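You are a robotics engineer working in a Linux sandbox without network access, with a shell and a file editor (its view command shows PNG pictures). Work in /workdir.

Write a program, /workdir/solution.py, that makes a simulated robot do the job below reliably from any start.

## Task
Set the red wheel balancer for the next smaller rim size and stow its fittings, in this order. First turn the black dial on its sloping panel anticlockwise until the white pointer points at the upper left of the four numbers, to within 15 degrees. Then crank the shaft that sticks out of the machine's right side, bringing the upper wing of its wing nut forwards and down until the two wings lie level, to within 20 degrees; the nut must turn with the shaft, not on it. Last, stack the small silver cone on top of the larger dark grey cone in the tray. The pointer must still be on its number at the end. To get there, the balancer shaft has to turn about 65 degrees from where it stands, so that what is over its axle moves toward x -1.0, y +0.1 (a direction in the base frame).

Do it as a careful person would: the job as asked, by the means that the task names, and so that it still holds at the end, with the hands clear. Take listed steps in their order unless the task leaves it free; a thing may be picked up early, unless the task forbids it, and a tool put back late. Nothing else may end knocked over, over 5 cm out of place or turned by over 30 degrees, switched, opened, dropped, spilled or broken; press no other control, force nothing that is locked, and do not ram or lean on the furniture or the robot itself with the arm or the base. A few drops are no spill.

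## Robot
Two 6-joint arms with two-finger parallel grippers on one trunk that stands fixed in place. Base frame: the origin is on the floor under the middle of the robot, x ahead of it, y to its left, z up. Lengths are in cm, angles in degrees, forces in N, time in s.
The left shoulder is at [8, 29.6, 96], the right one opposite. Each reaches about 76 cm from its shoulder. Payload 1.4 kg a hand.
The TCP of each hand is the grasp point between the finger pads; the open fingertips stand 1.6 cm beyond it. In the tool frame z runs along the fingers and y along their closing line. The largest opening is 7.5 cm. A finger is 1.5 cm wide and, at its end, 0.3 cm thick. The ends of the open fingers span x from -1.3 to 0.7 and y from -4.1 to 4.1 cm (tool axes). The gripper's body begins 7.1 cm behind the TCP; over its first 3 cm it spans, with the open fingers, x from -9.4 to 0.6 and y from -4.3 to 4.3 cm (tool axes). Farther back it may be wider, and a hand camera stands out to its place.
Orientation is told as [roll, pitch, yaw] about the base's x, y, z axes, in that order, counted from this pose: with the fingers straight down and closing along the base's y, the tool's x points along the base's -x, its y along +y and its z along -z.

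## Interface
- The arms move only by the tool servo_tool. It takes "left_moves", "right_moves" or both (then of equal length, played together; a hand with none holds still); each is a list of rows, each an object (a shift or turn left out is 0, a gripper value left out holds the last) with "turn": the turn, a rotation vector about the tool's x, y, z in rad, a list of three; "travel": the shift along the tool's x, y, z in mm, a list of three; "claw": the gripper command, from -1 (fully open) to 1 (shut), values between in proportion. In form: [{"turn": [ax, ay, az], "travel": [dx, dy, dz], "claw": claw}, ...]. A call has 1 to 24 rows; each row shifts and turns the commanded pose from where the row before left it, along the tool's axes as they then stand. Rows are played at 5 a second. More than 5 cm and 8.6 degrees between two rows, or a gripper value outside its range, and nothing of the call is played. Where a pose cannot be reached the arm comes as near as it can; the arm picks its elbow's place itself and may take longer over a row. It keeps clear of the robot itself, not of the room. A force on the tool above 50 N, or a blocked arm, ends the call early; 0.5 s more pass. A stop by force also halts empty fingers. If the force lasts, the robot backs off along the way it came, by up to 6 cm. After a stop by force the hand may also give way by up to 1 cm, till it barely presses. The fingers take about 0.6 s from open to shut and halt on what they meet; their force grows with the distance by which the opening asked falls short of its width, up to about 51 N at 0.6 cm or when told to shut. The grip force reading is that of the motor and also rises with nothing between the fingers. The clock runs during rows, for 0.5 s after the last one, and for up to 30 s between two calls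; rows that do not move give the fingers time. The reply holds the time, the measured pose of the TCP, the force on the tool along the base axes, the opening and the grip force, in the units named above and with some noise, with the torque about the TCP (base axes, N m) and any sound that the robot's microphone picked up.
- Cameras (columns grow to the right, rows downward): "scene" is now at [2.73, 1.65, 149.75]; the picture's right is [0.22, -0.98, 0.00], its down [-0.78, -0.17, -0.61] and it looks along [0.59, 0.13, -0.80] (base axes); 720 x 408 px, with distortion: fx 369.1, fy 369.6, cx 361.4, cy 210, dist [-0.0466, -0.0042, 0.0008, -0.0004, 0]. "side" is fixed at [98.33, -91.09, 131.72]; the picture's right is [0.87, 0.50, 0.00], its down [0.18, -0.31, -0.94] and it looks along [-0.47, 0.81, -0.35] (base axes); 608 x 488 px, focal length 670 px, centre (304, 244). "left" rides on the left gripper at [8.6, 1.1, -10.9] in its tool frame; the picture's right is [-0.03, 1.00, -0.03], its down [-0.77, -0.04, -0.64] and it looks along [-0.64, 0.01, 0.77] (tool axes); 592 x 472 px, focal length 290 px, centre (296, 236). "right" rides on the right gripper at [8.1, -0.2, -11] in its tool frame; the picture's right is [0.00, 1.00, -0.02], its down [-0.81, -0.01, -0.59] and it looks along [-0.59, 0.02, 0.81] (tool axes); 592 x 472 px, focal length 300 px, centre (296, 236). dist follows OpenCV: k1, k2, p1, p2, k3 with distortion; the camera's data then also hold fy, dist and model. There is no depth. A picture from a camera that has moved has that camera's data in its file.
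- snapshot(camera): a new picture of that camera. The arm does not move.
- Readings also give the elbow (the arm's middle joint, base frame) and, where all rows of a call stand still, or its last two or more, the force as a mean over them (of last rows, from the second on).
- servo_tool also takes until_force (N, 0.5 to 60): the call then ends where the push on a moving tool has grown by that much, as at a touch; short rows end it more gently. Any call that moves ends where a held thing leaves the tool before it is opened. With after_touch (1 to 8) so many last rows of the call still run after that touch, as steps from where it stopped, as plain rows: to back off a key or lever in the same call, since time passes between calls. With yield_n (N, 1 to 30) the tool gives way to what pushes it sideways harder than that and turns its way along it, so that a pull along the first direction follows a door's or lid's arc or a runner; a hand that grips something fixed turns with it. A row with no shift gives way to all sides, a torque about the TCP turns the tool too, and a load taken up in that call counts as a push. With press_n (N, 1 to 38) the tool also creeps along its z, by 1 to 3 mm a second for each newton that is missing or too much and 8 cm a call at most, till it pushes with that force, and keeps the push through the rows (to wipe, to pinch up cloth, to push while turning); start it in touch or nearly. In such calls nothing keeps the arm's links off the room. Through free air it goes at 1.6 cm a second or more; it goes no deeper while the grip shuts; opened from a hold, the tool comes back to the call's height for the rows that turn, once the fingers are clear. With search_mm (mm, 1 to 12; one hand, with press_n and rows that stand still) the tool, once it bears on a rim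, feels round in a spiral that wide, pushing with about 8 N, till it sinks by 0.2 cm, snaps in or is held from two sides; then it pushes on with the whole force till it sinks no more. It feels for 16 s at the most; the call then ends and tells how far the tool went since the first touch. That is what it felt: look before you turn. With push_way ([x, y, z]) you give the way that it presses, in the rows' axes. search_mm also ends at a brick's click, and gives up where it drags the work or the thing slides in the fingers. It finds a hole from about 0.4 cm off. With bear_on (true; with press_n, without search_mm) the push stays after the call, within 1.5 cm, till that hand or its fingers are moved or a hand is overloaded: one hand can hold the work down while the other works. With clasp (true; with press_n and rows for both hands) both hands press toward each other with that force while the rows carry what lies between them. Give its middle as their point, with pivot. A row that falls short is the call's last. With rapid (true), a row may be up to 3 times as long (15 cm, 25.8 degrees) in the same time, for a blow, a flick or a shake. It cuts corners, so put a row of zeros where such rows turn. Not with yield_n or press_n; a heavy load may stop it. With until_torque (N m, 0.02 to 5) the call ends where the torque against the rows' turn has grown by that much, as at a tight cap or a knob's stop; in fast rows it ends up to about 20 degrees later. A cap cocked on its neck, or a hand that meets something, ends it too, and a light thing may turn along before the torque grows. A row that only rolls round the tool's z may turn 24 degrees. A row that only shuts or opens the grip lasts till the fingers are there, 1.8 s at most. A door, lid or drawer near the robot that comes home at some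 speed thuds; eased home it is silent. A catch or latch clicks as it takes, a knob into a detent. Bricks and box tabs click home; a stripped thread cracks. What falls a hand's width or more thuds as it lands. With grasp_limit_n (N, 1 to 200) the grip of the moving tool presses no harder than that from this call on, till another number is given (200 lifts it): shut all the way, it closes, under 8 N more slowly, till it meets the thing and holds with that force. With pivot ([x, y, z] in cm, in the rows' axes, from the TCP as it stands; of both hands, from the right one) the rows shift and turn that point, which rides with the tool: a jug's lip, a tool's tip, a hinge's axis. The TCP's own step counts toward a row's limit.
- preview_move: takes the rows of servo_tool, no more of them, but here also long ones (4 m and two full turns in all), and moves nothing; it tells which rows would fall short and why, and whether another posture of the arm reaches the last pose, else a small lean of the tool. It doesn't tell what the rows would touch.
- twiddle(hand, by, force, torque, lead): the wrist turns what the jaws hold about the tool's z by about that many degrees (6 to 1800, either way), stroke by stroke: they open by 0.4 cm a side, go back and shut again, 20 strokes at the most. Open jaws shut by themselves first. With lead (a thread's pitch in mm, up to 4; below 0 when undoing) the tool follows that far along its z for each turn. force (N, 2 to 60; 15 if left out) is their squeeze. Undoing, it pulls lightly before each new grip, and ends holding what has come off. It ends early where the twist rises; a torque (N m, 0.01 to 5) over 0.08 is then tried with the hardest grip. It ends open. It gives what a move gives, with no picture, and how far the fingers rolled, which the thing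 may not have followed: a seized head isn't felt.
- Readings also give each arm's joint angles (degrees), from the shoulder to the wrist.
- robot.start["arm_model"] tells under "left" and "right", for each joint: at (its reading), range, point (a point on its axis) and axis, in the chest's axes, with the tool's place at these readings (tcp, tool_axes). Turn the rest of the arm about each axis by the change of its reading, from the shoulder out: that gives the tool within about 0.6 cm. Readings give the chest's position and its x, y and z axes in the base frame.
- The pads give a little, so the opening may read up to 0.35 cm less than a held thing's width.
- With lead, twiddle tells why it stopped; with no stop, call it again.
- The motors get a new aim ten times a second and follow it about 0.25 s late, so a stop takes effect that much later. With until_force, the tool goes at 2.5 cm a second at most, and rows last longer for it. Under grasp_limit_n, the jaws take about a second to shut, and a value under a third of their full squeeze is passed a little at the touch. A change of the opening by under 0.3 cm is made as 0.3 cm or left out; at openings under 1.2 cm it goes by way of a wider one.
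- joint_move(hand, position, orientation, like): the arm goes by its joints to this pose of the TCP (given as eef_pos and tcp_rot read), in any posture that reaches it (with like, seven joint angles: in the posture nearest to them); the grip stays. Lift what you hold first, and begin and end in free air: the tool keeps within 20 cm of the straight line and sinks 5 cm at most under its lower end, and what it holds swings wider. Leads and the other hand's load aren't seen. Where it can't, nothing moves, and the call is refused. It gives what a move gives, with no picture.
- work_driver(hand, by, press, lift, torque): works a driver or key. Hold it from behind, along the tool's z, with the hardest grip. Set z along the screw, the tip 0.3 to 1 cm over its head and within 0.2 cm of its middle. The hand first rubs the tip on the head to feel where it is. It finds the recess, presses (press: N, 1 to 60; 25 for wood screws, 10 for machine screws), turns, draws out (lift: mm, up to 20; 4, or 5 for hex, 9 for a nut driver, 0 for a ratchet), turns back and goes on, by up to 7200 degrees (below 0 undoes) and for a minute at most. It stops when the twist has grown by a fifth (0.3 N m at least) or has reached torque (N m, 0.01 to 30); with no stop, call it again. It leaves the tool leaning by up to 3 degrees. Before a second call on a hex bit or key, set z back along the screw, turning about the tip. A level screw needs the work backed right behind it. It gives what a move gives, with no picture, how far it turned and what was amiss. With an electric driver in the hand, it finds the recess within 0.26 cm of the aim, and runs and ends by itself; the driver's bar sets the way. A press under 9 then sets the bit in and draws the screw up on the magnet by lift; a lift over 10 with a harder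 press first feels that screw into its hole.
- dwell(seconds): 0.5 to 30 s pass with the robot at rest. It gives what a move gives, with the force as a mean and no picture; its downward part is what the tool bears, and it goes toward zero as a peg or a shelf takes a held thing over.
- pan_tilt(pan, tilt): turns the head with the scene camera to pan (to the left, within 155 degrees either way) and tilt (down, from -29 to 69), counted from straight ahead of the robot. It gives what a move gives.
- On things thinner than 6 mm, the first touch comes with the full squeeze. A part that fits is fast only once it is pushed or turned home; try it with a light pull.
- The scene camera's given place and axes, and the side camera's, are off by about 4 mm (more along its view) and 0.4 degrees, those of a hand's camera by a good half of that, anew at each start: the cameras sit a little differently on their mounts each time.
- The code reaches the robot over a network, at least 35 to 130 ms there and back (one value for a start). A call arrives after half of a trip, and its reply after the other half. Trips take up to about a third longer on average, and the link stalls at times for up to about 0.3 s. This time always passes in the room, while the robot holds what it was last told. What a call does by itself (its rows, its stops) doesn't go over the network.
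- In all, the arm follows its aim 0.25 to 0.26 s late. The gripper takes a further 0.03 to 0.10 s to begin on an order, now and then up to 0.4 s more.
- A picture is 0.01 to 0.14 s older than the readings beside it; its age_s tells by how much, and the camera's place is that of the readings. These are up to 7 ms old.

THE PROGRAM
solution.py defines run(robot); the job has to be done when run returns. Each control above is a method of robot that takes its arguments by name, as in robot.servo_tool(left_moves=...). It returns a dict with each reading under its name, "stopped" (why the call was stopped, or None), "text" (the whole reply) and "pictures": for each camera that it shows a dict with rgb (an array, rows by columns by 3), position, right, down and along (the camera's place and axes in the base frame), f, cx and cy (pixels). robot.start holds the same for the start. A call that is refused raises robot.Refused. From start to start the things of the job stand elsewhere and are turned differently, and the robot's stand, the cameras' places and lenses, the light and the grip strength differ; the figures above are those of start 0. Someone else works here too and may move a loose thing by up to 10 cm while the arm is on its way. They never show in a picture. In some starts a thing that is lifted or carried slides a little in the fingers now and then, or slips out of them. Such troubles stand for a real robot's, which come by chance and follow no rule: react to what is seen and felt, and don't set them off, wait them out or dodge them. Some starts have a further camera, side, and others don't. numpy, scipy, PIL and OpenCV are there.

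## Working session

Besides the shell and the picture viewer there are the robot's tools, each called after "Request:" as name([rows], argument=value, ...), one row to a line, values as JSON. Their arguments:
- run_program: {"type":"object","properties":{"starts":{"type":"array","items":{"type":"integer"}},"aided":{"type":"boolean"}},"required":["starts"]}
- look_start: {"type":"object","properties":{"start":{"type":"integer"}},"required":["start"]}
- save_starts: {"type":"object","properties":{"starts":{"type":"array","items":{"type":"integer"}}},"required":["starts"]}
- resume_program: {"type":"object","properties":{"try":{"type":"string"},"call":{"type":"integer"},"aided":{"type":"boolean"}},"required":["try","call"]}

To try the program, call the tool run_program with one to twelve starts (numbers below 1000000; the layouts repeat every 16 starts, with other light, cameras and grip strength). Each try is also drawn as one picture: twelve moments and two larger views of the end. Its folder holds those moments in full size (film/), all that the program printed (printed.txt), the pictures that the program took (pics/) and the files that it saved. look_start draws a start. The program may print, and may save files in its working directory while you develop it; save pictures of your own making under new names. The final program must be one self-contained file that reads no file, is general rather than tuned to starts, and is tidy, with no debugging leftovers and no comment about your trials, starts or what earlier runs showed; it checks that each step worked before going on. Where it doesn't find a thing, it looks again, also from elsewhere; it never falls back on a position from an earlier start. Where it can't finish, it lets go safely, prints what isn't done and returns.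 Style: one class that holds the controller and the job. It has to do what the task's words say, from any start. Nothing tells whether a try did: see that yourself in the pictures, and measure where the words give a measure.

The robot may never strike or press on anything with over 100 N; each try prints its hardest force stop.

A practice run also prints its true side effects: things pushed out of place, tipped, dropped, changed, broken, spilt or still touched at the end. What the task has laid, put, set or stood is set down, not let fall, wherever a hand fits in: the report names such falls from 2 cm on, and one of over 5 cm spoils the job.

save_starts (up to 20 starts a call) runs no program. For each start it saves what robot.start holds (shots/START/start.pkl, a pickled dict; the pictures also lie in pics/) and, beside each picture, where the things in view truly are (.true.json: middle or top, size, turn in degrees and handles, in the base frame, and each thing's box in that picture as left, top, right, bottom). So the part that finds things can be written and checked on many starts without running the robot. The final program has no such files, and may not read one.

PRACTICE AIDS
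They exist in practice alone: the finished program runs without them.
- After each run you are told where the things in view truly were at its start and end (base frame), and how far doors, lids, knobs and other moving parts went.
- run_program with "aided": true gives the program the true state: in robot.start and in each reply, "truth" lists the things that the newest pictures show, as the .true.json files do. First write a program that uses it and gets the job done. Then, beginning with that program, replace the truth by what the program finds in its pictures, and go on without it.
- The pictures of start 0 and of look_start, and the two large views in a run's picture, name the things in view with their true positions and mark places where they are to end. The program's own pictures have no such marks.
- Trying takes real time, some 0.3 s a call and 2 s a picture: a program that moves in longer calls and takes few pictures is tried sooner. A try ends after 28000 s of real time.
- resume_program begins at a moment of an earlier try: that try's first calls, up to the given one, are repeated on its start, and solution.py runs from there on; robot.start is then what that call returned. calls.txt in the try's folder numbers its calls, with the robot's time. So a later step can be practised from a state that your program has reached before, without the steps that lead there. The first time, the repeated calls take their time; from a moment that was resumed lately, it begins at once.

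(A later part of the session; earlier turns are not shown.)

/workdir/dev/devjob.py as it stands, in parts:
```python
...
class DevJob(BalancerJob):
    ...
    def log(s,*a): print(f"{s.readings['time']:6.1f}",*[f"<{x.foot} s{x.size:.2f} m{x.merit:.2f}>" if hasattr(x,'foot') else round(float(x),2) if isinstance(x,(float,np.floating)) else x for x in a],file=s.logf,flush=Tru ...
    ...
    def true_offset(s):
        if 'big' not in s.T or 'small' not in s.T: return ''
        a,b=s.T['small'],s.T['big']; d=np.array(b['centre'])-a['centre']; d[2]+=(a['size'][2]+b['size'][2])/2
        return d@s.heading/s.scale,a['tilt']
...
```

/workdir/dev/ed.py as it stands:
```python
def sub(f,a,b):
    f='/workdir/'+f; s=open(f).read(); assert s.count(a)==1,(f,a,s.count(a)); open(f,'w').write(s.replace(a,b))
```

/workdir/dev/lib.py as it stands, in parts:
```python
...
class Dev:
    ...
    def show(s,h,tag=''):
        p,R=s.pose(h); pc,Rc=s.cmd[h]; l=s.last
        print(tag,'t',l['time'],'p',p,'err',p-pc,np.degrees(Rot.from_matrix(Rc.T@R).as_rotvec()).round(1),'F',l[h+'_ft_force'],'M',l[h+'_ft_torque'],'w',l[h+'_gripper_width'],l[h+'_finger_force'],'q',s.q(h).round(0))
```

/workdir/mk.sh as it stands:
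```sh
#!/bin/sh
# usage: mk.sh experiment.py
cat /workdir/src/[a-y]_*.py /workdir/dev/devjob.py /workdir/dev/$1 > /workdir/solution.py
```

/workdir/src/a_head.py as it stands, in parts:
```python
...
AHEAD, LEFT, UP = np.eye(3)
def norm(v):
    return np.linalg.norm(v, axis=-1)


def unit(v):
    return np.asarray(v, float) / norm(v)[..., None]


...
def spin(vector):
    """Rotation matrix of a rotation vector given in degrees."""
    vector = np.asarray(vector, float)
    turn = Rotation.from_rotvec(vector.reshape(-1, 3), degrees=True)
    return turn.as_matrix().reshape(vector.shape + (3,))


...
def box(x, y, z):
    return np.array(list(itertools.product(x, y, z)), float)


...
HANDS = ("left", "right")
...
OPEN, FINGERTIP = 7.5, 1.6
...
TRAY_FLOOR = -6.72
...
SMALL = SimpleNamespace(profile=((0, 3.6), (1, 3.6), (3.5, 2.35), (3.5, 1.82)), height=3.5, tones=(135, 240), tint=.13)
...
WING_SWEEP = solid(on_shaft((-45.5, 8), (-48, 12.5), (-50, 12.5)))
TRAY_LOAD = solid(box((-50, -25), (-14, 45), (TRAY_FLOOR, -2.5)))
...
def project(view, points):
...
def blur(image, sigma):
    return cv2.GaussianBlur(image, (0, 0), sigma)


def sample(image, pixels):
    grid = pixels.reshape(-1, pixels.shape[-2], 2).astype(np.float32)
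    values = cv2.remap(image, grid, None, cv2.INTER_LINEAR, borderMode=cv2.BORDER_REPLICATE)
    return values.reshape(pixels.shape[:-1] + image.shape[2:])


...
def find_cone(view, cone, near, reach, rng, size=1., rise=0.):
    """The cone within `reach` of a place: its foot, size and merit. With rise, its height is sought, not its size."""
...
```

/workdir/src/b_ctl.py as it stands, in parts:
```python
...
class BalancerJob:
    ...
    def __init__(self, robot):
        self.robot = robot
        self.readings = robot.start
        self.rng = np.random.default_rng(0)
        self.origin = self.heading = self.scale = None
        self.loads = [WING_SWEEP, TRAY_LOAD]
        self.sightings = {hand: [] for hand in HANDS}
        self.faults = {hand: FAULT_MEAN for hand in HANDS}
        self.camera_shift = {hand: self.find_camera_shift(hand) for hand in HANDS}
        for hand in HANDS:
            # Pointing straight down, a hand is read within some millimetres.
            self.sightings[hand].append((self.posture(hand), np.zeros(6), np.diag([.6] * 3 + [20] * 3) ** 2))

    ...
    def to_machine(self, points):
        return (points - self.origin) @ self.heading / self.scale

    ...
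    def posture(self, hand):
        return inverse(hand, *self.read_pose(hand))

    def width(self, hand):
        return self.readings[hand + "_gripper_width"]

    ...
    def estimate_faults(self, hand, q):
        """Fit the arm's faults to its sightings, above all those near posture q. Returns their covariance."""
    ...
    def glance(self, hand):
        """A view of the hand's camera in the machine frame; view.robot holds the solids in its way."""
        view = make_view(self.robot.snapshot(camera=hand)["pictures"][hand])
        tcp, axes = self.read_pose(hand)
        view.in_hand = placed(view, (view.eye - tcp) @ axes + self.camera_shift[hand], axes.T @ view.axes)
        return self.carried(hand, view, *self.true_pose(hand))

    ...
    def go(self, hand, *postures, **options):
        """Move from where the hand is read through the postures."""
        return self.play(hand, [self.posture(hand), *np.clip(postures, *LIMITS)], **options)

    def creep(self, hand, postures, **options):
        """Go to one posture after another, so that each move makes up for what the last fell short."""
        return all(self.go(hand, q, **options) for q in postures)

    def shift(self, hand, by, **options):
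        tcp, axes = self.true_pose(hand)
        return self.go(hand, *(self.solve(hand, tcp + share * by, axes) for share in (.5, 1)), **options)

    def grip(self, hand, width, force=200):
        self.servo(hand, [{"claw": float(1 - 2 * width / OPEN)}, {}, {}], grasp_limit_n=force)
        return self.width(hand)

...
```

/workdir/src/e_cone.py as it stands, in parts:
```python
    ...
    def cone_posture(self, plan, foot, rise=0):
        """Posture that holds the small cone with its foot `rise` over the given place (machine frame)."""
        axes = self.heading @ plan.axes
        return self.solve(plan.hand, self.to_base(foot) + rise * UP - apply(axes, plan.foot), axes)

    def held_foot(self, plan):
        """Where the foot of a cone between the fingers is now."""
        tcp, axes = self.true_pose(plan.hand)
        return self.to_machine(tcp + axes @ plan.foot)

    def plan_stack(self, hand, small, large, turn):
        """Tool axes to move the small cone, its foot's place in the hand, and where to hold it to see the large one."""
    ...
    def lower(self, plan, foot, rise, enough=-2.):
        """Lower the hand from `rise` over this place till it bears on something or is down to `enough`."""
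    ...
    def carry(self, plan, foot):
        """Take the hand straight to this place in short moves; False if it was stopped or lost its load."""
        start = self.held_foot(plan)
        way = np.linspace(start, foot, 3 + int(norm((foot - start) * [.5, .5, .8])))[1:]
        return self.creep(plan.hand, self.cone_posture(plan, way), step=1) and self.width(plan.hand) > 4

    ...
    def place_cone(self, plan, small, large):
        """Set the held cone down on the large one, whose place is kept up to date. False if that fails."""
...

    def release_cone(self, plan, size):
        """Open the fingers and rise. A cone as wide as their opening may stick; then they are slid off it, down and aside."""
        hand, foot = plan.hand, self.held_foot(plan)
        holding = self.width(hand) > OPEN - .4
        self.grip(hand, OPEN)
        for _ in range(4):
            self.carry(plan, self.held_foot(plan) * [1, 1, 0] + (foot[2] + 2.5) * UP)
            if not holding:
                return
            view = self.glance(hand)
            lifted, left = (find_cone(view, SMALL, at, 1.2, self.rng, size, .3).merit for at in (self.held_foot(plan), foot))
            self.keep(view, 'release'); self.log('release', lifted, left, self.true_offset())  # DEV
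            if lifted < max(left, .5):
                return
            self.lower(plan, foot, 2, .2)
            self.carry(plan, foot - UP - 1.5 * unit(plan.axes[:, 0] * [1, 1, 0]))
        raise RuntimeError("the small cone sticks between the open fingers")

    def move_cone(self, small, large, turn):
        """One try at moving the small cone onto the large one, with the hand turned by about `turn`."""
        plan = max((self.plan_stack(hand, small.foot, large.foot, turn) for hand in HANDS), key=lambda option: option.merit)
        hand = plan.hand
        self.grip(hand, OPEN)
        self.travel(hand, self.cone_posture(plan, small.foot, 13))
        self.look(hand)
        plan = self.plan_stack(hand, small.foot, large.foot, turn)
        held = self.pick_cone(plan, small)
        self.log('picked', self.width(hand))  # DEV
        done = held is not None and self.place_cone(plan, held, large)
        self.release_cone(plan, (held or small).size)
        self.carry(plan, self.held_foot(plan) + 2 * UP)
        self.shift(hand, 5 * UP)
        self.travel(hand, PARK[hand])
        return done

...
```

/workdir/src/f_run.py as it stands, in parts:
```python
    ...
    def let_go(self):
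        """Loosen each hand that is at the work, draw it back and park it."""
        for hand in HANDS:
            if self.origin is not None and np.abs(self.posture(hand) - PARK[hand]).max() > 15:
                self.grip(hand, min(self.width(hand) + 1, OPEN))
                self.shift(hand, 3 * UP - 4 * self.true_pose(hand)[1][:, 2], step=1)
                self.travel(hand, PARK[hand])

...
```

```bash
cd /workdir && cat dev/devjob.py && cat dev/x5.py && cat dev/x7.py && sed -n 95,140p runs/029_start30/calls.txt | cut -c1-160; grep -n "picked" runs/029_start30/log.txt
```

```text
import pickle, time as _time
np.set_printoptions(precision=1,suppress=True,linewidth=250)
class Spy:
    def __init__(s,r,j): s.r=r; s.j=j
    def __getattr__(s,n): return getattr(s.r,n)
    def snapshot(s,**k):
        r=s.r.snapshot(**k); s.j.upd(r); return r
class DevJob(BalancerJob):
    def __init__(s,robot):
        robot=Spy(robot,s)
        s.T={}; s.logf=open('log.txt','a'); s.upd(robot.start); super().__init__(robot)
    def upd(s,r):
        for t in r.get('truth') or []:
            n=t['name']
            if n=='centring cone': n='big' if t['size'][0]>7.8 else 'small'
            s.T[n]=t
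    def log(s,*a): print(f"{s.readings['time']:6.1f}",*[f"<{x.foot} s{x.size:.2f} m{x.merit:.2f}>" if hasattr(x,'foot') else round(float(x),2) if isinstance(x,(float,np.floating)) else x for x in a],file=s.logf,flush=True)
    def servo(s,hand,rows,**o):
        ok=super().servo(hand,rows,**o); r=s.readings; s.upd(r)
        if not ok: s.log('STOP',r['stopped'])
        for l in r['text'].split('\n'):
            if any(w in l for w in('sound','short','heard','reach')): s.log('  >>',l[:200])
        return ok
    def look(s,hand):
        before=s.true_pose(hand)[0]; v=super().look(hand); f=s.fit
        s.log('look',hand,v.located,f and (round(f.matched),round(float(f.share),2)),'err',f and f.x,'moved',s.true_pose(hand)[0]-before); return v
    def head_view(s,pan,tilt):
        v=super().head_view(pan,tilt); d=s.T.get('crumpled duster')
        if d:
            P=np.array([d['centre'],*d['own_corners'],[0,0,d['top_z']]]); s.D0=getattr(s,'D0',P)
            if s.origin is not None: s.log('duster moved',norm(P-s.D0))
        return v
    def state(s,h,q=None):
        r=s.readings
        return f"F {np.array(r[h+'_ft_force'])@s.heading} w {r[h+'_gripper_width']} q {s.posture(h).round()}"+(f" lag {(s.read_pose(h)[0]-chain(h,q)[0])@s.heading}" if q is not None else '')
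    def true_offset(s):
        if 'big' not in s.T or 'small' not in s.T: return ''
        a,b=s.T['small'],s.T['big']; d=np.array(b['centre'])-a['centre']; d[2]+=(a['size'][2]+b['size'][2])/2
        return d@s.heading/s.scale,a['tilt']
    def truth(s,cam):
        s.upd(s.robot.snapshot(camera=cam)); return s.T
    def keep(s,v,tag):
        s.nk=getattr(s,'nk',0)+1; d=dict(vars(v)); d['image']=((v.image/16)**2-6).round().astype(np.uint8); d.pop('robot',None)
        if 'in_hand' in d: d['in_hand']=(v.in_hand.eye,v.in_hand.axes); d['handc']=[h.corners for h in v.robot]
        pickle.dump(dict(view=d,T=s.T,mach=(s.origin,s.heading,s.scale),tag=tag),open(f'v{s.nk:03d}_{tag}.pkl','wb')); return v
def run(robot):
    DevJob(robot).run()
class Pick(DevJob):
    bias=0
    def lower(s,plan,foot,rise,enough=-2.):
        return super().lower(plan,foot+(s.bias*plan.axes[:,1] if rise==2 else 0),rise,enough)
def run(robot):
    j=Pick(robot); j.clear_the_view(); j.find_balancer(); small,large=j.find_cones()
    plan=max((j.plan_stack(h,small.foot,large.foot,0) for h in HANDS),key=lambda o:o.merit); h=plan.hand
    j.travel(h,j.cone_posture(plan,small.foot,13)); j.look(h)
    for j.bias in (0,.3,-.3,.6,-.6):
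        got=j.pick_cone(plan,small); j.log('picked',j.bias,got is not None,j.width(h)); j.grip(h,OPEN)
        small.foot[:2]=j.held_foot(plan)[:2]; j.carry(plan,j.held_foot(plan)+5*UP)
    j.travel(h,PARK[h])
95 116.7 s servo_tool
96 119.7 s servo_tool
97 120.8 s servo_tool
98 121.8 s servo_tool
99 122.8 s servo_tool
100 123.9 s servo_tool
101 124.9 s servo_tool
102 126.1 s servo_tool
103 127.2 s servo_tool
104 128.2 s servo_tool
105 129.4 s servo_tool
106 130.9 s servo_tool
107 132.1 s servo_tool
108 133.5 s servo_tool
109 136.5 s servo_tool
110 137.6 s servo_tool
111 139.0 s servo_tool
112 140.6 s servo_tool
113 141.5 s servo_tool
114 142.7 s servo_tool
115 144.1 s servo_tool
116 145.4 s servo_tool
117 147.0 s servo_tool
118 148.3 s servo_tool
119 149.7 s servo_tool
120 151.1 s servo_tool
121 154.1 s servo_tool
122 155.2 s servo_tool
123 156.4 s servo_tool
124 157.7 s servo_tool
125 158.9 s servo_tool
126 160.1 s servo_tool
127 161.0 s servo_tool
128 162.2 s servo_tool
129 163.7 s servo_tool
130 165.0 s servo_tool
131 166.4 s servo_tool
132 167.3 s servo_tool
133 168.5 s servo_tool
134 169.5 s servo_tool
135 170.4 s servo_tool
136 170.5 s snapshot
137 171.9 s servo_tool
138 172.8 s servo_tool
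139 173.8 s servo_tool
140 174.8 s servo_tool
16:  46.4 picked 0 True 7.44
29:  70.4 picked 0.3 True 7.32
43:  95.5 picked -0.3 True 7.44
77: 158.9 picked 0.6 True 7.44
80: 170.4 picked -0.6 False 7.52
```

```bash
cd /workdir && cat > dev/x9.py <<'EOF'
def run(robot):
    j=DevJob(robot); j.origin,j.heading,j.scale=np.array([67.52162714356778, -36.93312676807183, 95.02361272526649]),np.array([[0.6704662973502654, 0.7419399868705187, 0.0], [-0.7419399868705187, 0.6704662973502654, 0.0], [0.0, 0.0, 0.9999999999999999]]),1.021022304913751; j.T['big']={'name': 'centring cone', 'centre': [41.5, -19.6, 90.2], 'size': [9.3, 9.3, 4.2], 'yaw': 119.0, 'tilt': 1, 'foot_top_z': [87.9, 92.4]}
    j.sightings={h:[] for h in HANDS}
    j.sightings['right'].append((j.posture('right'),np.array([-.7,1.7,-.3,5,-4,-.5]),np.eye(6)*.01)); j.estimate_faults('right',j.posture('right'))
    L=j.to_machine(np.array(j.T['big']['centre'])); L[2]=TRAY_FLOOR; S=np.array([-35.3,7,TRAY_FLOOR-.2])
    plan=j.plan_stack('right',S,L,0)
    print(j.camera_shift, j.held_foot(plan))
    try: j.release_cone(plan,1.02); j.carry(plan,j.held_foot(plan)+2*UP); j.shift('right',5*UP)
    except RuntimeError as e: print(e)
EOF
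./mk.sh x9.py
```

```text
(no output)
```

Request:
resume_program(try="runs/029_start30", call=125, aided=true)

```text
start 30: the program ran to its end; ended at 184 s after 25 calls; force stops 0; side effects: cone is still touched; picture: runs/031_start30/film.png
truly, at the start (base frame, cm): rim size dial middle [68.1, -37.3, 95.9], turned to 160.0 degrees (shut 0.0, open 240.0); balancer shaft middle [22.9, -42.1, 72.5], turned to 25.0 degrees (shut 0.0, open 360.0); centring cone middle [49.9, -6.1, 89.8], turned -138.0 degrees; centring cone middle [41.5, -19.6, 90.2], turned 119.0 degrees; wheel weight middle [34.4, -7.4, 88.4], turned 74.0 degrees; wheel weight middle [55.9, 12.7, 88.4], turned -122.0 degrees; wheel weight middle [44.1, 4.7, 88.4], turned -118.0 degrees; wheel weight middle [67.2, 23.4, 88.4], turned -140.0 degrees; crumpled duster middle [57.1, -19.3, 91.0], its own corners [[57.5, -4.0, 88.1], [42.3, -22.6, 88.0], [56.9, -34.0, 88.1], [71.3, -15.3, 88.1]], 51% lying open; balancer wing nut middle [14.9, -49.3, 72.5], turned to 0.0 degrees (shut 0.0, open 180.0); spanner middle [65.4, 11.3, 88.3], turned -136.0 degrees; balancer start button middle [58.9, -43.8, 94.1], slid to -0.0 (shut 0.0, open 0.6); balancer calibrate button middle [62.5, -47.7, 98.9], slid to -0.0 (shut 0.0, open 0.6)
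truly, at the end (base frame, cm): rim size dial middle [68.1, -37.3, 95.9], turned to 160.0 degrees (shut 0.0, open 240.0); balancer shaft middle [22.9, -42.1, 72.5], turned to 25.0 degrees (shut 0.0, open 360.0); centring cone middle [49.8, -5.6, 98.6], turned -121.0 degrees; centring cone middle [41.5, -19.6, 90.2], turned 119.0 degrees; wheel weight middle [44.1, 4.7, 88.4], turned -118.0 degrees; crumpled duster middle [57.2, -19.3, 90.9], its own corners [[57.4, -4.0, 88.1], [42.3, -22.6, 88.0], [56.9, -33.9, 88.1], [71.2, -15.3, 88.1]], 51% lying open; wheel weight middle [34.4, -7.4, 88.4], turned 74.0 degrees; wheel weight middle [55.9, 12.7, 88.4], turned -122.0 degrees; spanner middle [65.4, 11.3, 88.3], turned -136.0 degrees; weights bag middle [75.6, -4.3, 89.4]; wheel weight middle [67.2, 23.4, 88.4], turned -140.0 degrees; balancer start button middle [58.9, -43.8, 94.1], slid to -0.0 (shut 0.0, open 0.6); balancer calibrate button middle [62.5, -47.7, 98.9], slid to -0.0 (shut 0.0, open 0.6)
truly, parts that move: rim size dial turns from 0 (shut) to 240 (open) degrees: 160 at the start, 160 to 160 on the way, 160 at the end; balancer shaft turns from 0 (shut) to 360 (open) degrees: 25 at the start, 25 to 25 on the way, 25 at the end; balancer wing nut turns from 0 (shut) to 180 (open) degrees: 0 at the start, 0 to 0 on the way, 0 at the end; balancer start button slides from 0 (shut) to 6 (open) mm: -0 at the start, -0 to -0 on the way, -0 at the end; balancer calibrate button slides from 0 (shut) to 6 (open) mm: -0 at the start, -0 to -0 on the way, -0 at the end
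{'left': array([-0.1,  0.2, -0.1]), 'right': array([0.3, 0.1, 0. ])} [-35.7   7.4  -7. ]
```

```bash
cd /workdir && cat runs/031_start30/log.txt | cut -c1-220; ls runs/031_start30 runs/031_start30/pics
```

```text
 166.4 release 0.64 0.62 (array([  6.1, -13.1,   3.4]), 3)
 167.9   lower 2.0 -3.7 [-0.3  0.   1.4]
 168.9   lower 1.5 -3.5 [-0.2  0.   1.6]
 170.0   lower 1.0 -3.0 [-0.1 -0.   1.1]
 171.2   lower 0.5 -4.0 [-0.   0.1  0.8]
 172.4   lower 0.0 -2.7 [0.1 0.  0.4]
 173.6   lower -0.5 -2.6 [0.1 0.2 0.2]
 180.1 release 0.71 0.71 (array([  4.7, -15.2,   3.7]), 3)
runs/031_start30:
calls.txt
film
film.png
log.txt
pics
printed.txt
solution.py
v001_release.pkl
v002_release.pkl

runs/031_start30/pics:
151_left.json
151_left.png
152_right.json
152_right.png
159_right.json
159_right.png
173_right.json
173_right.png
```

```bash
cd /workdir && python3 -c "
from PIL import Image
a=[Image.open(f'runs/031_start30/pics/{n}_right.png') for n in (152,159,173)]
W=Image.new('RGB',(592*3,472))
for i,x in enumerate(a): W.paste(x,(592*i,0))
W.save('view/rel.png')"
```

```text
(no output)
```

View /workdir/view/rel.png

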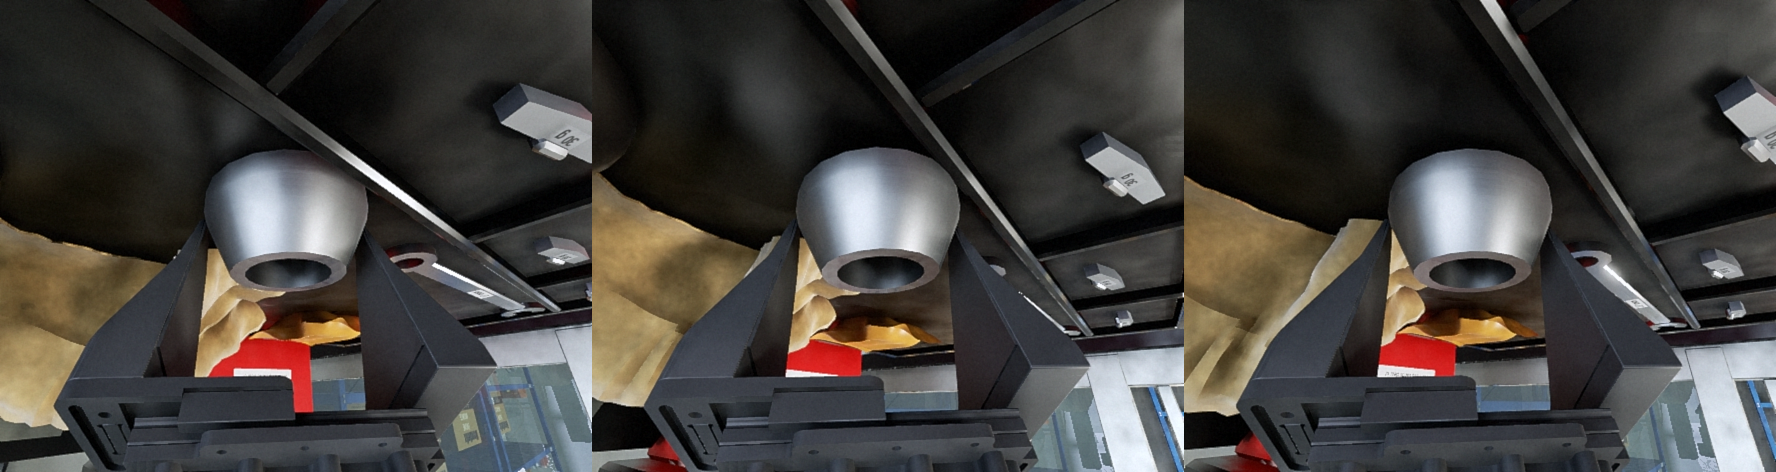

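```bash
cd /workdir/dev && cat > /tmp/e.py <<'EOF'
from ed import sub
s=open('../src/e_cone.py').read()
a=s[s.index('    def release_cone'):s.index('    def move_cone')]
b='''    def cone_in_hand(self, plan, size):
        """How far the small cone seems to be from its place between the fingers; NaN if it doesn't show."""
        cone = find_cone(self.glance(plan.hand), SMALL, self.held_foot(plan), 3, self.rng, size)
        self.log('in hand', cone.foot - self.held_foot(plan), cone.merit, cone.size, self.true_offset())  # DEV
        return cone.foot - self.held_foot(plan) if cone.merit > .45 else np.full(3, np.nan)

    def release_cone(self, plan, size):
        """Open the fingers and rise. A cone as wide as their opening may stick; then they are slid off it, down and aside."""
        foot, held = self.held_foot(plan), self.cone_in_hand(plan, size)
        tight = self.width(plan.hand) > OPEN - .4
        self.grip(plan.hand, OPEN)
        for _ in range(4):
            self.carry(plan, np.append(self.held_foot(plan)[:2], foot[2] + 2.5))
            if not (tight and norm(self.cone_in_hand(plan, size) - held) < .6):
                return
            self.lower(plan, foot, 2, .2)
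            self.carry(plan, foot - 1.2 * UP - 1.5 * unit(plan.axes[:, 0] * [1, 1, 0]))
        self.held_fast = plan.hand
        raise RuntimeError("the small cone sticks between the open fingers")

'''
open('../src/e_cone.py','w').write(s.replace(a,b))
EOF
cat ed.py; PYTHONPATH=. python3 /tmp/e.py
python3 - <<'EOF'
import re
p='/workdir/src/b_ctl.py'; s=open(p).read()
s=s.replace("        self.loads = [WING_SWEEP, TRAY_LOAD]\n","        self.loads = [WING_SWEEP, TRAY_LOAD]\n        self.held_fast = None        # a hand that would take the cone along if it left\n"); open(p,'w').write(s)
p='/workdir/src/f_run.py'; s=open(p).read()
s=s.replace("if self.origin is not None and np.abs","if self.origin is not None and hand != self.held_fast and np.abs"); open(p,'w').write(s)
EOF
cd /workdir; cat > dev/x9.py <<'EOF'
def run(robot):
    j=DevJob(robot); j.origin,j.heading,j.scale=np.array([67.52162714356778, -36.93312676807183, 95.02361272526649]),np.array([[0.6704662973502654, 0.7419399868705187, 0.0], [-0.7419399868705187, 0.6704662973502654, 0.0], [0.0, 0.0, 0.9999999999999999]]),1.021022304913751; j.T['big']={'name': 'centring cone', 'centre': [41.5, -19.6, 90.2], 'size': [9.3, 9.3, 4.2], 'yaw': 119.0, 'tilt': 1, 'foot_top_z': [87.9, 92.4]}
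    j.sightings={h:[] for h in HANDS}
    j.sightings['right'].append((j.posture('right'),np.array([-.7,1.7,-.3,5,-4,-.5]),np.eye(6)*.01)); j.estimate_faults('right',j.posture('right'))
    L=j.to_machine(np.array(j.T['big']['centre'])); L[2]=TRAY_FLOOR; S=np.array([-35.3,7,TRAY_FLOOR-.2])
    plan=j.plan_stack('right',S,L,0)
    large=SimpleNamespace(foot=L,size=1.,merit=1); small=SimpleNamespace(foot=j.held_foot(plan),size=1.02,merit=1)
    low=j.lower
    j.lower=lambda p,f,r,e=0: low(p,f,r,e+.6)
    print(j.place_cone(plan,small,large)); j.lower=low
    try: j.release_cone(plan,1.02); j.carry(plan,j.held_foot(plan)+2*UP); j.shift('right',5*UP)
    except RuntimeError as e: print(e)
EOF
./mk.sh x9.py
```

```text
def sub(f,a,b):
    f='/workdir/'+f; s=open(f).read(); assert s.count(a)==1,(f,a,s.count(a)); open(f,'w').write(s.replace(a,b))
```

Request:
resume_program(try="runs/029_start30", call=125, aided=true)

```text
start 30: the program ran to its end; ended at 178 s after 17 calls; force stops 0; side effects: none; picture: runs/032_start30/film.png
truly, at the start (base frame, cm): rim size dial middle [68.1, -37.3, 95.9], turned to 160.0 degrees (shut 0.0, open 240.0); balancer shaft middle [22.9, -42.1, 72.5], turned to 25.0 degrees (shut 0.0, open 360.0); centring cone middle [49.9, -6.1, 89.8], turned -138.0 degrees; centring cone middle [41.5, -19.6, 90.2], turned 119.0 degrees; wheel weight middle [34.4, -7.4, 88.4], turned 74.0 degrees; wheel weight middle [55.9, 12.7, 88.4], turned -122.0 degrees; wheel weight middle [44.1, 4.7, 88.4], turned -118.0 degrees; wheel weight middle [67.2, 23.4, 88.4], turned -140.0 degrees; crumpled duster middle [57.1, -19.3, 91.0], its own corners [[57.5, -4.0, 88.1], [42.3, -22.6, 88.0], [56.9, -34.0, 88.1], [71.3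, -15.3, 88.1]], 51% lying open; balancer wing nut middle [14.9, -49.3, 72.5], turned to 0.0 degrees (shut 0.0, open 180.0); spanner middle [65.4, 11.3, 88.3], turned -136.0 degrees; balancer start button middle [58.9, -43.8, 94.1], slid to -0.0 (shut 0.0, open 0.6); balancer calibrate button middle [62.5, -47.7, 98.9], slid to -0.0 (shut 0.0, open 0.6)
truly, at the end (base frame, cm): rim size dial middle [68.1, -37.3, 95.9], turned to 160.0 degrees (shut 0.0, open 240.0); balancer shaft middle [22.9, -42.1, 72.5], turned to 25.0 degrees (shut 0.0, open 360.0); centring cone middle [47.7, -6.2, 89.8], turned -121.0 degrees; centring cone middle [41.5, -19.6, 90.2], turned 119.0 degrees; wheel weight middle [44.1, 4.7, 88.4], turned -118.0 degrees; crumpled duster middle [57.2, -19.3, 90.9], its own corners [[57.4, -4.0, 88.1], [42.3, -22.6, 88.0], [56.9, -33.9, 88.1], [71.2, -15.3, 88.1]], 51% lying open; wheel weight middle [34.4, -7.4, 88.4], turned 74.0 degrees; wheel weight middle [55.9, 12.7, 88.4], turned -122.0 degrees; spanner middle [65.4, 11.3, 88.3], turned -136.0 degrees; weights bag middle [75.6, -4.3, 89.4]; wheel weight middle [67.2, 23.4, 88.4], turned -140.0 degrees; balancer start button middle [58.9, -43.8, 94.1], slid to -0.0 (shut 0.0, open 0.6)
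truly, parts that move: rim size dial turns from 0 (shut) to 240 (open) degrees: 160 at the start, 160 to 160 on the way, 160 at the end; balancer shaft turns from 0 (shut) to 360 (open) degrees: 25 at the start, 25 to 25 on the way, 25 at the end; balancer wing nut turns from 0 (shut) to 180 (open) degrees: 0 at the start, 0 to 0 on the way, 0 at the end; balancer start button slides from 0 (shut) to 6 (open) mm: -0 at the start, -0 to -0 on the way, -0 at the end; balancer calibrate button slides from 0 (shut) to 6 (open) mm: -0 at the start, -0 to -0 on the way, -0 at the end
False
```

```bash
cd /workdir && cat runs/032_start30/log.txt | cut -c1-220
```

```text
 167.6 STOP stopped in row 4 (right hand): the held thing left the tool; the commanded pose is now the measured one
 167.6 in hand [3.  2.9 0. ] 0.33 0.93 (array([  5.7, -13.3,   4.3]), 0)
```

```bash
cd /workdir && cat runs/032_start30/calls.txt | tail -20; sed -i 's/small=SimpleNamespace(foot=j.held_foot(plan),/small=SimpleNamespace(foot=S,/' dev/x9.py && ./mk.sh x9.py
```

```text
123 156.4 s servo_tool
124 157.7 s servo_tool
125 158.9 s servo_tool
126 158.9 s snapshot
127 159.1 s snapshot
128 161.4 s servo_tool
129 162.5 s servo_tool
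130 163.9 s servo_tool
131 165.4 s servo_tool
132 167.6 s servo_tool
133 167.6 s snapshot
134 169.3 s servo_tool
135 170.4 s servo_tool
136 171.4 s servo_tool
137 172.4 s servo_tool
138 173.3 s servo_tool
139 174.3 s servo_tool
140 175.5 s servo_tool
141 176.4 s servo_tool
142 177.6 s servo_tool
```

Request:
resume_program(try="runs/029_start30", call=132, aided=true)

```text
start 30: the program ran to its end; ended at 196 s after 30 calls; force stops 0; side effects: cone is still touched; picture: runs/033_start30/film.png
truly, at the start (base frame, cm): rim size dial middle [68.1, -37.3, 95.9], turned to 160.0 degrees (shut 0.0, open 240.0); balancer shaft middle [22.9, -42.1, 72.5], turned to 25.0 degrees (shut 0.0, open 360.0); centring cone middle [49.9, -6.1, 89.8], turned -138.0 degrees; centring cone middle [41.5, -19.6, 90.2], turned 119.0 degrees; wheel weight middle [34.4, -7.4, 88.4], turned 74.0 degrees; wheel weight middle [55.9, 12.7, 88.4], turned -122.0 degrees; wheel weight middle [44.1, 4.7, 88.4], turned -118.0 degrees; wheel weight middle [67.2, 23.4, 88.4], turned -140.0 degrees; crumpled duster middle [57.1, -19.3, 91.0], its own corners [[57.5, -4.0, 88.1], [42.3, -22.6, 88.0], [56.9, -34.0, 88.1], [71.3, -15.3, 88.1]], 51% lying open; balancer wing nut middle [14.9, -49.3, 72.5], turned to 0.0 degrees (shut 0.0, open 180.0); spanner middle [65.4, 11.3, 88.3], turned -136.0 degrees; balancer start button middle [58.9, -43.8, 94.1], slid to -0.0 (shut 0.0, open 0.6); balancer calibrate button middle [62.5, -47.7, 98.9], slid to -0.0 (shut 0.0, open 0.6)
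truly, at the end (base frame, cm): rim size dial middle [68.1, -37.3, 95.9], turned to 160.0 degrees (shut 0.0, open 240.0); balancer shaft middle [22.9, -42.1, 72.5], turned to 25.0 degrees (shut 0.0, open 360.0); centring cone middle [41.4, -19.9, 105.2], turned -121.0 degrees; centring cone middle [41.5, -19.6, 90.2], turned 119.0 degrees; crumpled duster middle [57.2, -19.3, 90.9], its own corners [[57.4, -4.0, 88.1], [42.3, -22.6, 88.0], [56.9, -33.9, 88.1], [71.2, -15.3, 88.1]], 51% lying open; wheel weight middle [34.4, -7.4, 88.4], turned 74.0 degrees; wheel weight middle [44.1, 4.7, 88.4], turned -118.0 degrees; balancer start button middle [58.9, -43.8, 94.1], slid to -0.0 (shut 0.0, open 0.6); balancer calibrate button middle [62.5, -47.7, 98.9], slid to -0.0 (shut 0.0, open 0.6); wheel weight middle [55.9, 12.7, 88.4], turned -122.0 degrees; weights bag middle [75.6, -4.3, 89.4]; spanner middle [65.4, 11.3, 88.3], turned -136.0 degrees
truly, parts that move: rim size dial turns from 0 (shut) to 240 (open) degrees: 160 at the start, 160 to 160 on the way, 160 at the end; balancer shaft turns from 0 (shut) to 360 (open) degrees: 25 at the start, 25 to 25 on the way, 25 at the end; balancer wing nut turns from 0 (shut) to 180 (open) degrees: 0 at the start, 0 to 0 on the way, 0 at the end; balancer start button slides from 0 (shut) to 6 (open) mm: -0 at the start, -0 to -0 on the way, -0 at the end; balancer calibrate button slides from 0 (shut) to 6 (open) mm: -0 at the start, -0 to -0 on the way, -0 at the end
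True
```

```bash
cd /workdir && cat runs/033_start30/log.txt | cut -c1-220
```

```text
 177.8 offset [ 6.  -3.9 -1.2] [-0.8 -0.8 -0.7] [-0.4  0.3 -0.8] 0.53 0.62 true (array([ 5.8, -4.1, -0.9]), 8)
 184.8   lower 0.7 -1.3 [-0.   0.1  0.9]
 185.9   lower 0.2 -1.8 [0.  0.1 0.5]
 185.9 offset [ 0.2  0.5 -1.3] [-0.7 -0.8 -0.8] [ 0.3  0.6 -0.9] 0.49 0.42 true (array([-0.1, -0.1, -1.1]), 8)
 185.9 in hand [-1.5 -1.7  0. ] 0.47 0.93 (array([-0.1, -0.1, -1.1]), 8)
 191.5 in hand [-1.9 -1.8  0. ] 0.44 0.96 (array([-0.1, -0.1, -3.6]), 8)
```

```bash
cd /workdir && cat > dev/t_rel.py <<'EOF'
import sys,json,glob
exec(open('/workdir/src/a_head.py').read())
from PIL import Image
def load(p): return 16*np.sqrt(np.asarray(Image.open(p).convert('RGB'),np.float32)+6)
eye=np.array([8.1,-.2,-11]); ax=np.array([[0,1,-.02],[-.81,-.01,-.59],[-.59,.02,.81]]).T
v=SimpleNamespace(eye=eye,axes=ax,focal=np.array([300,300.]),centre=np.array([296,236.]),dist=np.zeros(5))
P=np.array(np.meshgrid(np.linspace(-3,3,20),np.linspace(-3,3,20),np.linspace(-2,1.6,5))).reshape(3,-1).T
px=project(v,P); print(px.min(0),px.max(0))
for r in ('030','031','033'):
    fs=sorted(glob.glob(f'runs/{r}_start30/pics/*_right.png'))
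    S=[sample(blur(load(f),1.5).mean(-1),px) for f in fs]
    print(r,[f[-13:] for f in fs]); print(np.corrcoef(S).round(2))
EOF
python3 dev/t_rel.py
```

```text
[208.72088255 160.65547104] [383.42642092 316.72988464]
030 ['160_right.png', '162_right.png', '181_right.png', '191_right.png', '197_right.png', '203_right.png']
[[ 1.    0.88  0.89  0.88  0.87 -0.27]
 [ 0.88  1.    0.9   0.88  0.88 -0.27]
 [ 0.89  0.9   1.    0.93  0.93 -0.26]
 [ 0.88  0.88  0.93  1.    1.   -0.21]
 [ 0.87  0.88  0.93  1.    1.   -0.22]
 [-0.27 -0.27 -0.26 -0.21 -0.22  1.  ]]
031 ['152_right.png', '159_right.png', '173_right.png']
[[1.   0.92 0.93]
 [0.92 1.   0.97]
 [0.93 0.97 1.  ]]
033 ['161_right.png', '171_right.png', '180_right.png', '181_right.png', '187_right.png']
[[1.   0.9  0.85 0.85 0.86]
 [0.9  1.   0.92 0.92 0.88]
 [0.85 0.92 1.   1.   0.93]
 [0.85 0.92 1.   1.   0.93]
 [0.86 0.88 0.93 0.93 1.  ]]
```

```bash
cd /workdir/dev && cat > /tmp/e.py <<'EOF'
s=open('../src/e_cone.py').read()
a=s[s.index('    def cone_in_hand'):s.index('    def move_cone')]
b='''    def between_fingers(self, hand):
        """The tones that the hand's camera sees between the fingertips."""
        view = self.glance(hand).in_hand
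        return sample(blur(view.image, 1.5).mean(-1), project(view, box(*np.linspace((-3, -3, -2), (3, 3, FINGERTIP), 13).T)))

    def release_cone(self, plan):
        """Open the fingers and rise. A cone as wide as their opening may stick; then they are slid off it, down and aside."""
        hand = plan.hand
        foot, held, tight = self.held_foot(plan), self.between_fingers(hand), self.width(hand) > OPEN - .4
        self.grip(hand, OPEN)
        for _ in range(4):
            self.carry(plan, np.append(self.held_foot(plan)[:2], foot[2] + 2.5))
            self.log('release', tight, np.corrcoef(held, self.between_fingers(hand))[0, 1], self.true_offset())  # DEV
            if not tight or np.corrcoef(held, self.between_fingers(hand))[0, 1] < .8:
                return
            self.lower(plan, foot, 2, .2)
            self.carry(plan, foot - 1.2 * UP - 1.5 * unit(plan.axes[:, 0] * [1, 1, 0]))
        self.held_fast = hand
        raise RuntimeError("the small cone sticks between the open fingers")

'''
s=s.replace(a,b)
s=s.replace('''        self.release_cone(plan, (held or small).size)
        self.carry(plan, self.held_foot(plan) + 2 * UP)
''','''        self.release_cone(plan)
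        self.carry(plan, self.held_foot(plan) + 2 * UP)
''')
open('../src/e_cone.py','w').write(s)
EOF
python3 /tmp/e.py; cd ..; sed -i 's/release_cone(plan,1.02)/release_cone(plan)/; s/e+.6/e+0/' dev/x9.py; ./mk.sh x9.py
```

```text
(no output)
```

Request:
resume_program(try="runs/029_start30", call=132, aided=true)

```text
start 30: the program ran to its end; ended at 210 s after 46 calls; force stops 0; side effects: cone is still touched; picture: runs/034_start30/film.png
truly, at the start (base frame, cm): rim size dial middle [68.1, -37.3, 95.9], turned to 160.0 degrees (shut 0.0, open 240.0); balancer shaft middle [22.9, -42.1, 72.5], turned to 25.0 degrees (shut 0.0, open 360.0); centring cone middle [49.9, -6.1, 89.8], turned -138.0 degrees; centring cone middle [41.5, -19.6, 90.2], turned 119.0 degrees; wheel weight middle [34.4, -7.4, 88.4], turned 74.0 degrees; wheel weight middle [55.9, 12.7, 88.4], turned -122.0 degrees; wheel weight middle [44.1, 4.7, 88.4], turned -118.0 degrees; wheel weight middle [67.2, 23.4, 88.4], turned -140.0 degrees; crumpled duster middle [57.1, -19.3, 91.0], its own corners [[57.5, -4.0, 88.1], [42.3, -22.6, 88.0], [56.9, -34.0, 88.1], [71.3, -15.3, 88.1]], 51% lying open; balancer wing nut middle [14.9, -49.3, 72.5], turned to 0.0 degrees (shut 0.0, open 180.0); spanner middle [65.4, 11.3, 88.3], turned -136.0 degrees; balancer start button middle [58.9, -43.8, 94.1], slid to -0.0 (shut 0.0, open 0.6); balancer calibrate button middle [62.5, -47.7, 98.9], slid to -0.0 (shut 0.0, open 0.6)
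truly, at the end (base frame, cm): rim size dial middle [68.1, -37.3, 95.9], turned to 160.0 degrees (shut 0.0, open 240.0); balancer shaft middle [22.9, -42.1, 72.5], turned to 25.0 degrees (shut 0.0, open 360.0); centring cone middle [43.3, -19.7, 105.1], turned -121.0 degrees; centring cone middle [41.6, -19.7, 90.2], turned 119.0 degrees; crumpled duster middle [57.2, -19.3, 90.9], its own corners [[57.4, -4.0, 88.1], [42.4, -22.6, 88.0], [56.9, -33.9, 88.1], [71.2, -15.3, 88.1]], 51% lying open; wheel weight middle [34.4, -7.4, 88.4], turned 74.0 degrees; wheel weight middle [44.1, 4.7, 88.4], turned -118.0 degrees; balancer start button middle [58.9, -43.8, 94.1], slid to -0.0 (shut 0.0, open 0.6); balancer calibrate button middle [62.5, -47.7, 98.9], slid to -0.0 (shut 0.0, open 0.6); wheel weight middle [55.9, 12.7, 88.4], turned -122.0 degrees; weights bag middle [75.6, -4.3, 89.4]; spanner middle [65.4, 11.3, 88.3], turned -136.0 degrees
truly, parts that move: rim size dial turns from 0 (shut) to 240 (open) degrees: 160 at the start, 160 to 160 on the way, 160 at the end; balancer shaft turns from 0 (shut) to 360 (open) degrees: 25 at the start, 25 to 25 on the way, 25 at the end; balancer wing nut turns from 0 (shut) to 180 (open) degrees: 0 at the start, 0 to 0 on the way, 0 at the end; balancer start button slides from 0 (shut) to 6 (open) mm: -0 at the start, -0 to -0 on the way, -0 at the end; balancer calibrate button slides from 0 (shut) to 6 (open) mm: -0 at the start, -0 to -0 on the way, -0 at the end
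True
```

```bash
cd /workdir && cat runs/034_start30/log.txt | cut -c1-220
```

```text
 177.7 offset [ 5.8 -4.1 -1.2] [-0.8 -0.8 -0.7] [-0.5  0.3 -0.7] 0.53 0.63 true (array([ 5.8, -4.4, -1. ]), 8)
 184.8   lower 0.7 -1.4 [-0.  -0.1  0.8]
 185.9   lower 0.2 -1.5 [-0.   0.2  0.5]
 187.1   lower -0.3 -2.3 [ 0.1  0.  -0.1]
 187.1 offset [ 0.2  0.4 -0.9] [-0.7 -0.7 -0.7] [ 0.4  0.5 -1.1] 0.48 0.39 true (array([ 0. , -0.1, -0.4]), 8)
 192.6 release True 0.9 (array([-0.1, -0.1, -2.9]), 8)
 193.7   lower 2.0 -1.0 [0.1 0.2 2.4]
 194.9   lower 1.5 -2.6 [-0.1 -0.1  1.4]
 195.8   lower 1.0 -0.1 [0.1 0.1 1.4]
 197.0   lower 0.5 -4.0 [-0.1 -0.1  0.5]
 198.2   lower 0.0 -2.0 [ 0.  -0.   0.2]
 205.5 release True 0.7 (array([-1.2, -1.4, -3. ]), 1)
```

```bash
cd /workdir/dev && cat > /tmp/e.py <<'EOF'
s=open('../src/e_cone.py').read()
a=s[s.index('    def release_cone'):s.index('    def move_cone')]
b='''    def release_cone(self, plan):
        """Open the fingers and rise. A cone as wide as their opening may stick; then they are slid down it with a twist."""
        hand, foot, tight = plan.hand, self.held_foot(plan), self.width(plan.hand) > OPEN - .4
        self.grip(hand, OPEN)
        for twist in (12, -12, 20, -20):
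            before = self.between_fingers(hand)
            self.shift(hand, 3 * UP, step=.6)
            self.log('release', tight, np.corrcoef(before, self.between_fingers(hand))[0, 1], self.true_offset(), self.T['small']['yaw'] if self.T else '', self.held_foot(plan) - foot)  # DEV
            if not tight or np.corrcoef(before, self.between_fingers(hand))[0, 1] < .75:
                return
            self.lower(plan, foot, 1, -.4)
            twisted = SimpleNamespace(**{**vars(plan), "axes": spin(twist * UP) @ plan.axes})
            self.go(hand, self.cone_posture(twisted, foot, -2), step=.4)
        self.held_fast = hand
        raise RuntimeError("the small cone sticks between the open fingers")

'''
s=s.replace(a,b)
open('../src/e_cone.py','w').write(s)
EOF
python3 /tmp/e.py; cd ..; ./mk.sh x9.py
```

```text
(no output)
```

Request:
resume_program(try="runs/029_start30", call=132, aided=true)

```text
start 30: the program ran to its end; ended at 205 s after 39 calls; force stops 0; side effects: none; picture: runs/035_start30/film.png
truly, at the start (base frame, cm): rim size dial middle [68.1, -37.3, 95.9], turned to 160.0 degrees (shut 0.0, open 240.0); balancer shaft middle [22.9, -42.1, 72.5], turned to 25.0 degrees (shut 0.0, open 360.0); centring cone middle [49.9, -6.1, 89.8], turned -138.0 degrees; centring cone middle [41.5, -19.6, 90.2], turned 119.0 degrees; wheel weight middle [34.4, -7.4, 88.4], turned 74.0 degrees; wheel weight middle [55.9, 12.7, 88.4], turned -122.0 degrees; wheel weight middle [44.1, 4.7, 88.4], turned -118.0 degrees; wheel weight middle [67.2, 23.4, 88.4], turned -140.0 degrees; crumpled duster middle [57.1, -19.3, 91.0], its own corners [[57.5, -4.0, 88.1], [42.3, -22.6, 88.0], [56.9, -34.0, 88.1], [71.3, -15.3, 88.1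]], 51% lying open; balancer wing nut middle [14.9, -49.3, 72.5], turned to 0.0 degrees (shut 0.0, open 180.0); spanner middle [65.4, 11.3, 88.3], turned -136.0 degrees; balancer start button middle [58.9, -43.8, 94.1], slid to -0.0 (shut 0.0, open 0.6); balancer calibrate button middle [62.5, -47.7, 98.9], slid to -0.0 (shut 0.0, open 0.6)
truly, at the end (base frame, cm): rim size dial middle [68.1, -37.3, 95.9], turned to 160.0 degrees (shut 0.0, open 240.0); balancer shaft middle [22.9, -42.1, 72.5], turned to 25.0 degrees (shut 0.0, open 360.0); centring cone middle [41.4, -19.9, 94.1], turned -108.0 degrees; centring cone middle [41.5, -19.7, 90.1], turned 120.0 degrees; crumpled duster middle [57.2, -19.3, 90.9], its own corners [[57.4, -4.0, 88.1], [42.4, -22.6, 88.0], [56.9, -33.9, 88.1], [71.2, -15.3, 88.1]], 51% lying open; wheel weight middle [34.4, -7.4, 88.4], turned 74.0 degrees; wheel weight middle [44.1, 4.7, 88.4], turned -118.0 degrees; balancer start button middle [58.9, -43.8, 94.1], slid to -0.0 (shut 0.0, open 0.6); balancer calibrate button middle [62.5, -47.7, 98.9], slid to -0.0 (shut 0.0, open 0.6); wheel weight middle [55.9, 12.7, 88.4], turned -122.0 degrees; weights bag middle [75.6, -4.3, 89.4]; spanner middle [65.4, 11.3, 88.3], turned -136.0 degrees
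truly, parts that move: rim size dial turns from 0 (shut) to 240 (open) degrees: 160 at the start, 160 to 160 on the way, 160 at the end; balancer shaft turns from 0 (shut) to 360 (open) degrees: 25 at the start, 25 to 25 on the way, 25 at the end; balancer wing nut turns from 0 (shut) to 180 (open) degrees: 0 at the start, 0 to 0 on the way, 0 at the end; balancer start button slides from 0 (shut) to 6 (open) mm: -0 at the start, -0 to -0 on the way, -0 at the end; balancer calibrate button slides from 0 (shut) to 6 (open) mm: -0 at the start, -0 to -0 on the way, -0 at the end
True
```

```bash
cd /workdir && cat runs/035_start30/log.txt | cut -c1-220
```

```text
 178.0 offset [ 5.7 -4.  -1.2] [-0.7 -0.7 -0.8] [-0.4  0.4 -0.8] 0.51 0.59 true (array([ 5.7, -4.2, -1. ]), 8)
 185.1   lower 0.7 -1.5 [-0.1 -0.   0.7]
 186.2   lower 0.2 -2.1 [0.  0.1 0.4]
 187.4   lower -0.3 -2.2 [ 0.1  0.  -0. ]
 187.4 offset [-0.1 -0.2 -0.9] [-0.6 -0.6 -0.8] [ 0.1 -0.1 -0.9] 0.48 0.4 true (array([-0.1, -0.1, -0.6]), 8)
 190.8 release True 0.92 (array([ 0.1,  0.1, -2.7]), 8) -120.0 [-0.1 -0.2  2.1]
 192.3   lower 1.0 -2.2 [0.  0.1 1.6]
 193.7   lower 0.5 -2.3 [0.1 0.  0.7]
 194.8   lower 0.0 -5.0 [0.  0.  0.4]
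 196.0   lower -0.5 -1.3 [ 0.   0.1 -0.3]
 197.2   lower -1.0 -0.2 [ 0.1  0.3 -0.7]
 200.9 release True 0.62 (array([-0. ,  0.3, -0.6]), 5) -109.0 [-0.1 -0.3 -0. ]
```

```bash
cd /workdir/dev && python3 - <<'EOF'
from ed import sub
sub('src/e_cone.py',"            self.go(hand, self.cone_posture(twisted, foot, -2), step=.4)\n","            self.creep(hand, [self.cone_posture(twisted, foot, rise) for rise in (-2, 0)], step=.4)\n")
EOF
cd ..; ./mk.sh x9.py
```

```text
(no output)
```

Request:
resume_program(try="runs/029_start30", call=132, aided=true)

```text
start 30: the program ran to its end; ended at 213 s after 47 calls; force stops 0; side effects: none; picture: runs/036_start30/film.png
truly, at the start (base frame, cm): rim size dial middle [68.1, -37.3, 95.9], turned to 160.0 degrees (shut 0.0, open 240.0); balancer shaft middle [22.9, -42.1, 72.5], turned to 25.0 degrees (shut 0.0, open 360.0); centring cone middle [49.9, -6.1, 89.8], turned -138.0 degrees; centring cone middle [41.5, -19.6, 90.2], turned 119.0 degrees; wheel weight middle [34.4, -7.4, 88.4], turned 74.0 degrees; wheel weight middle [55.9, 12.7, 88.4], turned -122.0 degrees; wheel weight middle [44.1, 4.7, 88.4], turned -118.0 degrees; wheel weight middle [67.2, 23.4, 88.4], turned -140.0 degrees; crumpled duster middle [57.1, -19.3, 91.0], its own corners [[57.5, -4.0, 88.1], [42.3, -22.6, 88.0], [56.9, -34.0, 88.1], [71.3, -15.3, 88.1]], 51% lying open; balancer wing nut middle [14.9, -49.3, 72.5], turned to 0.0 degrees (shut 0.0, open 180.0); spanner middle [65.4, 11.3, 88.3], turned -136.0 degrees; balancer start button middle [58.9, -43.8, 94.1], slid to -0.0 (shut 0.0, open 0.6); balancer calibrate button middle [62.5, -47.7, 98.9], slid to -0.0 (shut 0.0, open 0.6)
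truly, at the end (base frame, cm): rim size dial middle [68.1, -37.3, 95.9], turned to 160.0 degrees (shut 0.0, open 240.0); balancer shaft middle [22.9, -42.1, 72.5], turned to 25.0 degrees (shut 0.0, open 360.0); centring cone middle [40.7, -20.0, 94.1], turned -109.0 degrees; centring cone middle [41.6, -19.7, 90.1], turned 120.0 degrees; wheel weight middle [34.4, -7.4, 88.4], turned 74.0 degrees; crumpled duster middle [57.2, -19.3, 90.9], its own corners [[57.4, -4.0, 88.1], [42.4, -22.6, 88.0], [56.9, -33.9, 88.1], [71.2, -15.3, 88.1]], 51% lying open; wheel weight middle [44.1, 4.7, 88.4], turned -118.0 degrees; balancer start button middle [58.9, -43.8, 94.1], slid to -0.0 (shut 0.0, open 0.6); balancer calibrate button middle [62.5, -47.7, 98.9], slid to -0.0 (shut 0.0, open 0.6); wheel weight middle [55.9, 12.7, 88.4], turned -122.0 degrees; weights bag middle [75.6, -4.3, 89.4]; spanner middle [65.4, 11.3, 88.3], turned -136.0 degrees
truly, parts that move: rim size dial turns from 0 (shut) to 240 (open) degrees: 160 at the start, 160 to 160 on the way, 160 at the end; balancer shaft turns from 0 (shut) to 360 (open) degrees: 25 at the start, 25 to 25 on the way, 25 at the end; balancer wing nut turns from 0 (shut) to 180 (open) degrees: 0 at the start, 0 to 0 on the way, 0 at the end; balancer start button slides from 0 (shut) to 6 (open) mm: -0 at the start, -0 to -0 on the way, -0 at the end; balancer calibrate button slides from 0 (shut) to 6 (open) mm: -0 at the start, -0 to -0 on the way, -0 at the end
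True
```

```bash
cd /workdir && cat runs/036_start30/log.txt | cut -c1-220
```

```text
 178.0 offset [ 5.5 -4.3 -1.1] [-0.7 -0.7 -0.7] [-0.6  0.3 -0.6] 0.52 0.62 true (array([ 5.7, -4.4, -1. ]), 8)
 185.1   lower 0.7 -3.0 [-0.1 -0.   0.7]
 186.2   lower 0.2 -1.6 [0.  0.1 0.5]
 187.4   lower -0.3 -2.2 [-0.   0.1 -0.1]
 187.4 offset [ 0.5  0.4 -0.6] [-0.7 -0.8 -0.7] [ 0.4  0.4 -0.7] 0.49 0.38 true (array([ 0.2, -0.1, -0.5]), 8)
 191.6   lower 0.7 -2.4 [0.  0.1 1. ]
 192.8   lower 0.2 -2.2 [0.1 0.1 0.4]
 194.0   lower -0.3 -1.6 [ 0.   0.1 -0.2]
 194.0 offset [-0.1 -0.1 -0.8] [-0.7 -0.7 -0.8] [-0.1 -0.  -1.1] 0.53 0.4 true (array([-0.1, -0.4, -0.5]), 7)
 197.4 release True 0.93 (array([-0.3, -0.3, -2.5]), 7) -120.0 [ 0.1 -0.1  1.9]
 198.7   lower 1.0 -3.5 [-0.1 -0.1  1.3]
 199.8   lower 0.5 -1.6 [0.  0.  0.5]
 201.0   lower 0.0 -2.1 [-0.   0.   0.2]
 202.2   lower -0.5 -1.4 [ 0.1  0.1 -0.2]
 203.4   lower -1.0 1.4 [ 0.2  0.3 -0.5]
 208.7 release True 0.66 (array([ 0.4,  0.9, -1.2]), 4) -108.0 [-0.6 -1.3  0.7]
```

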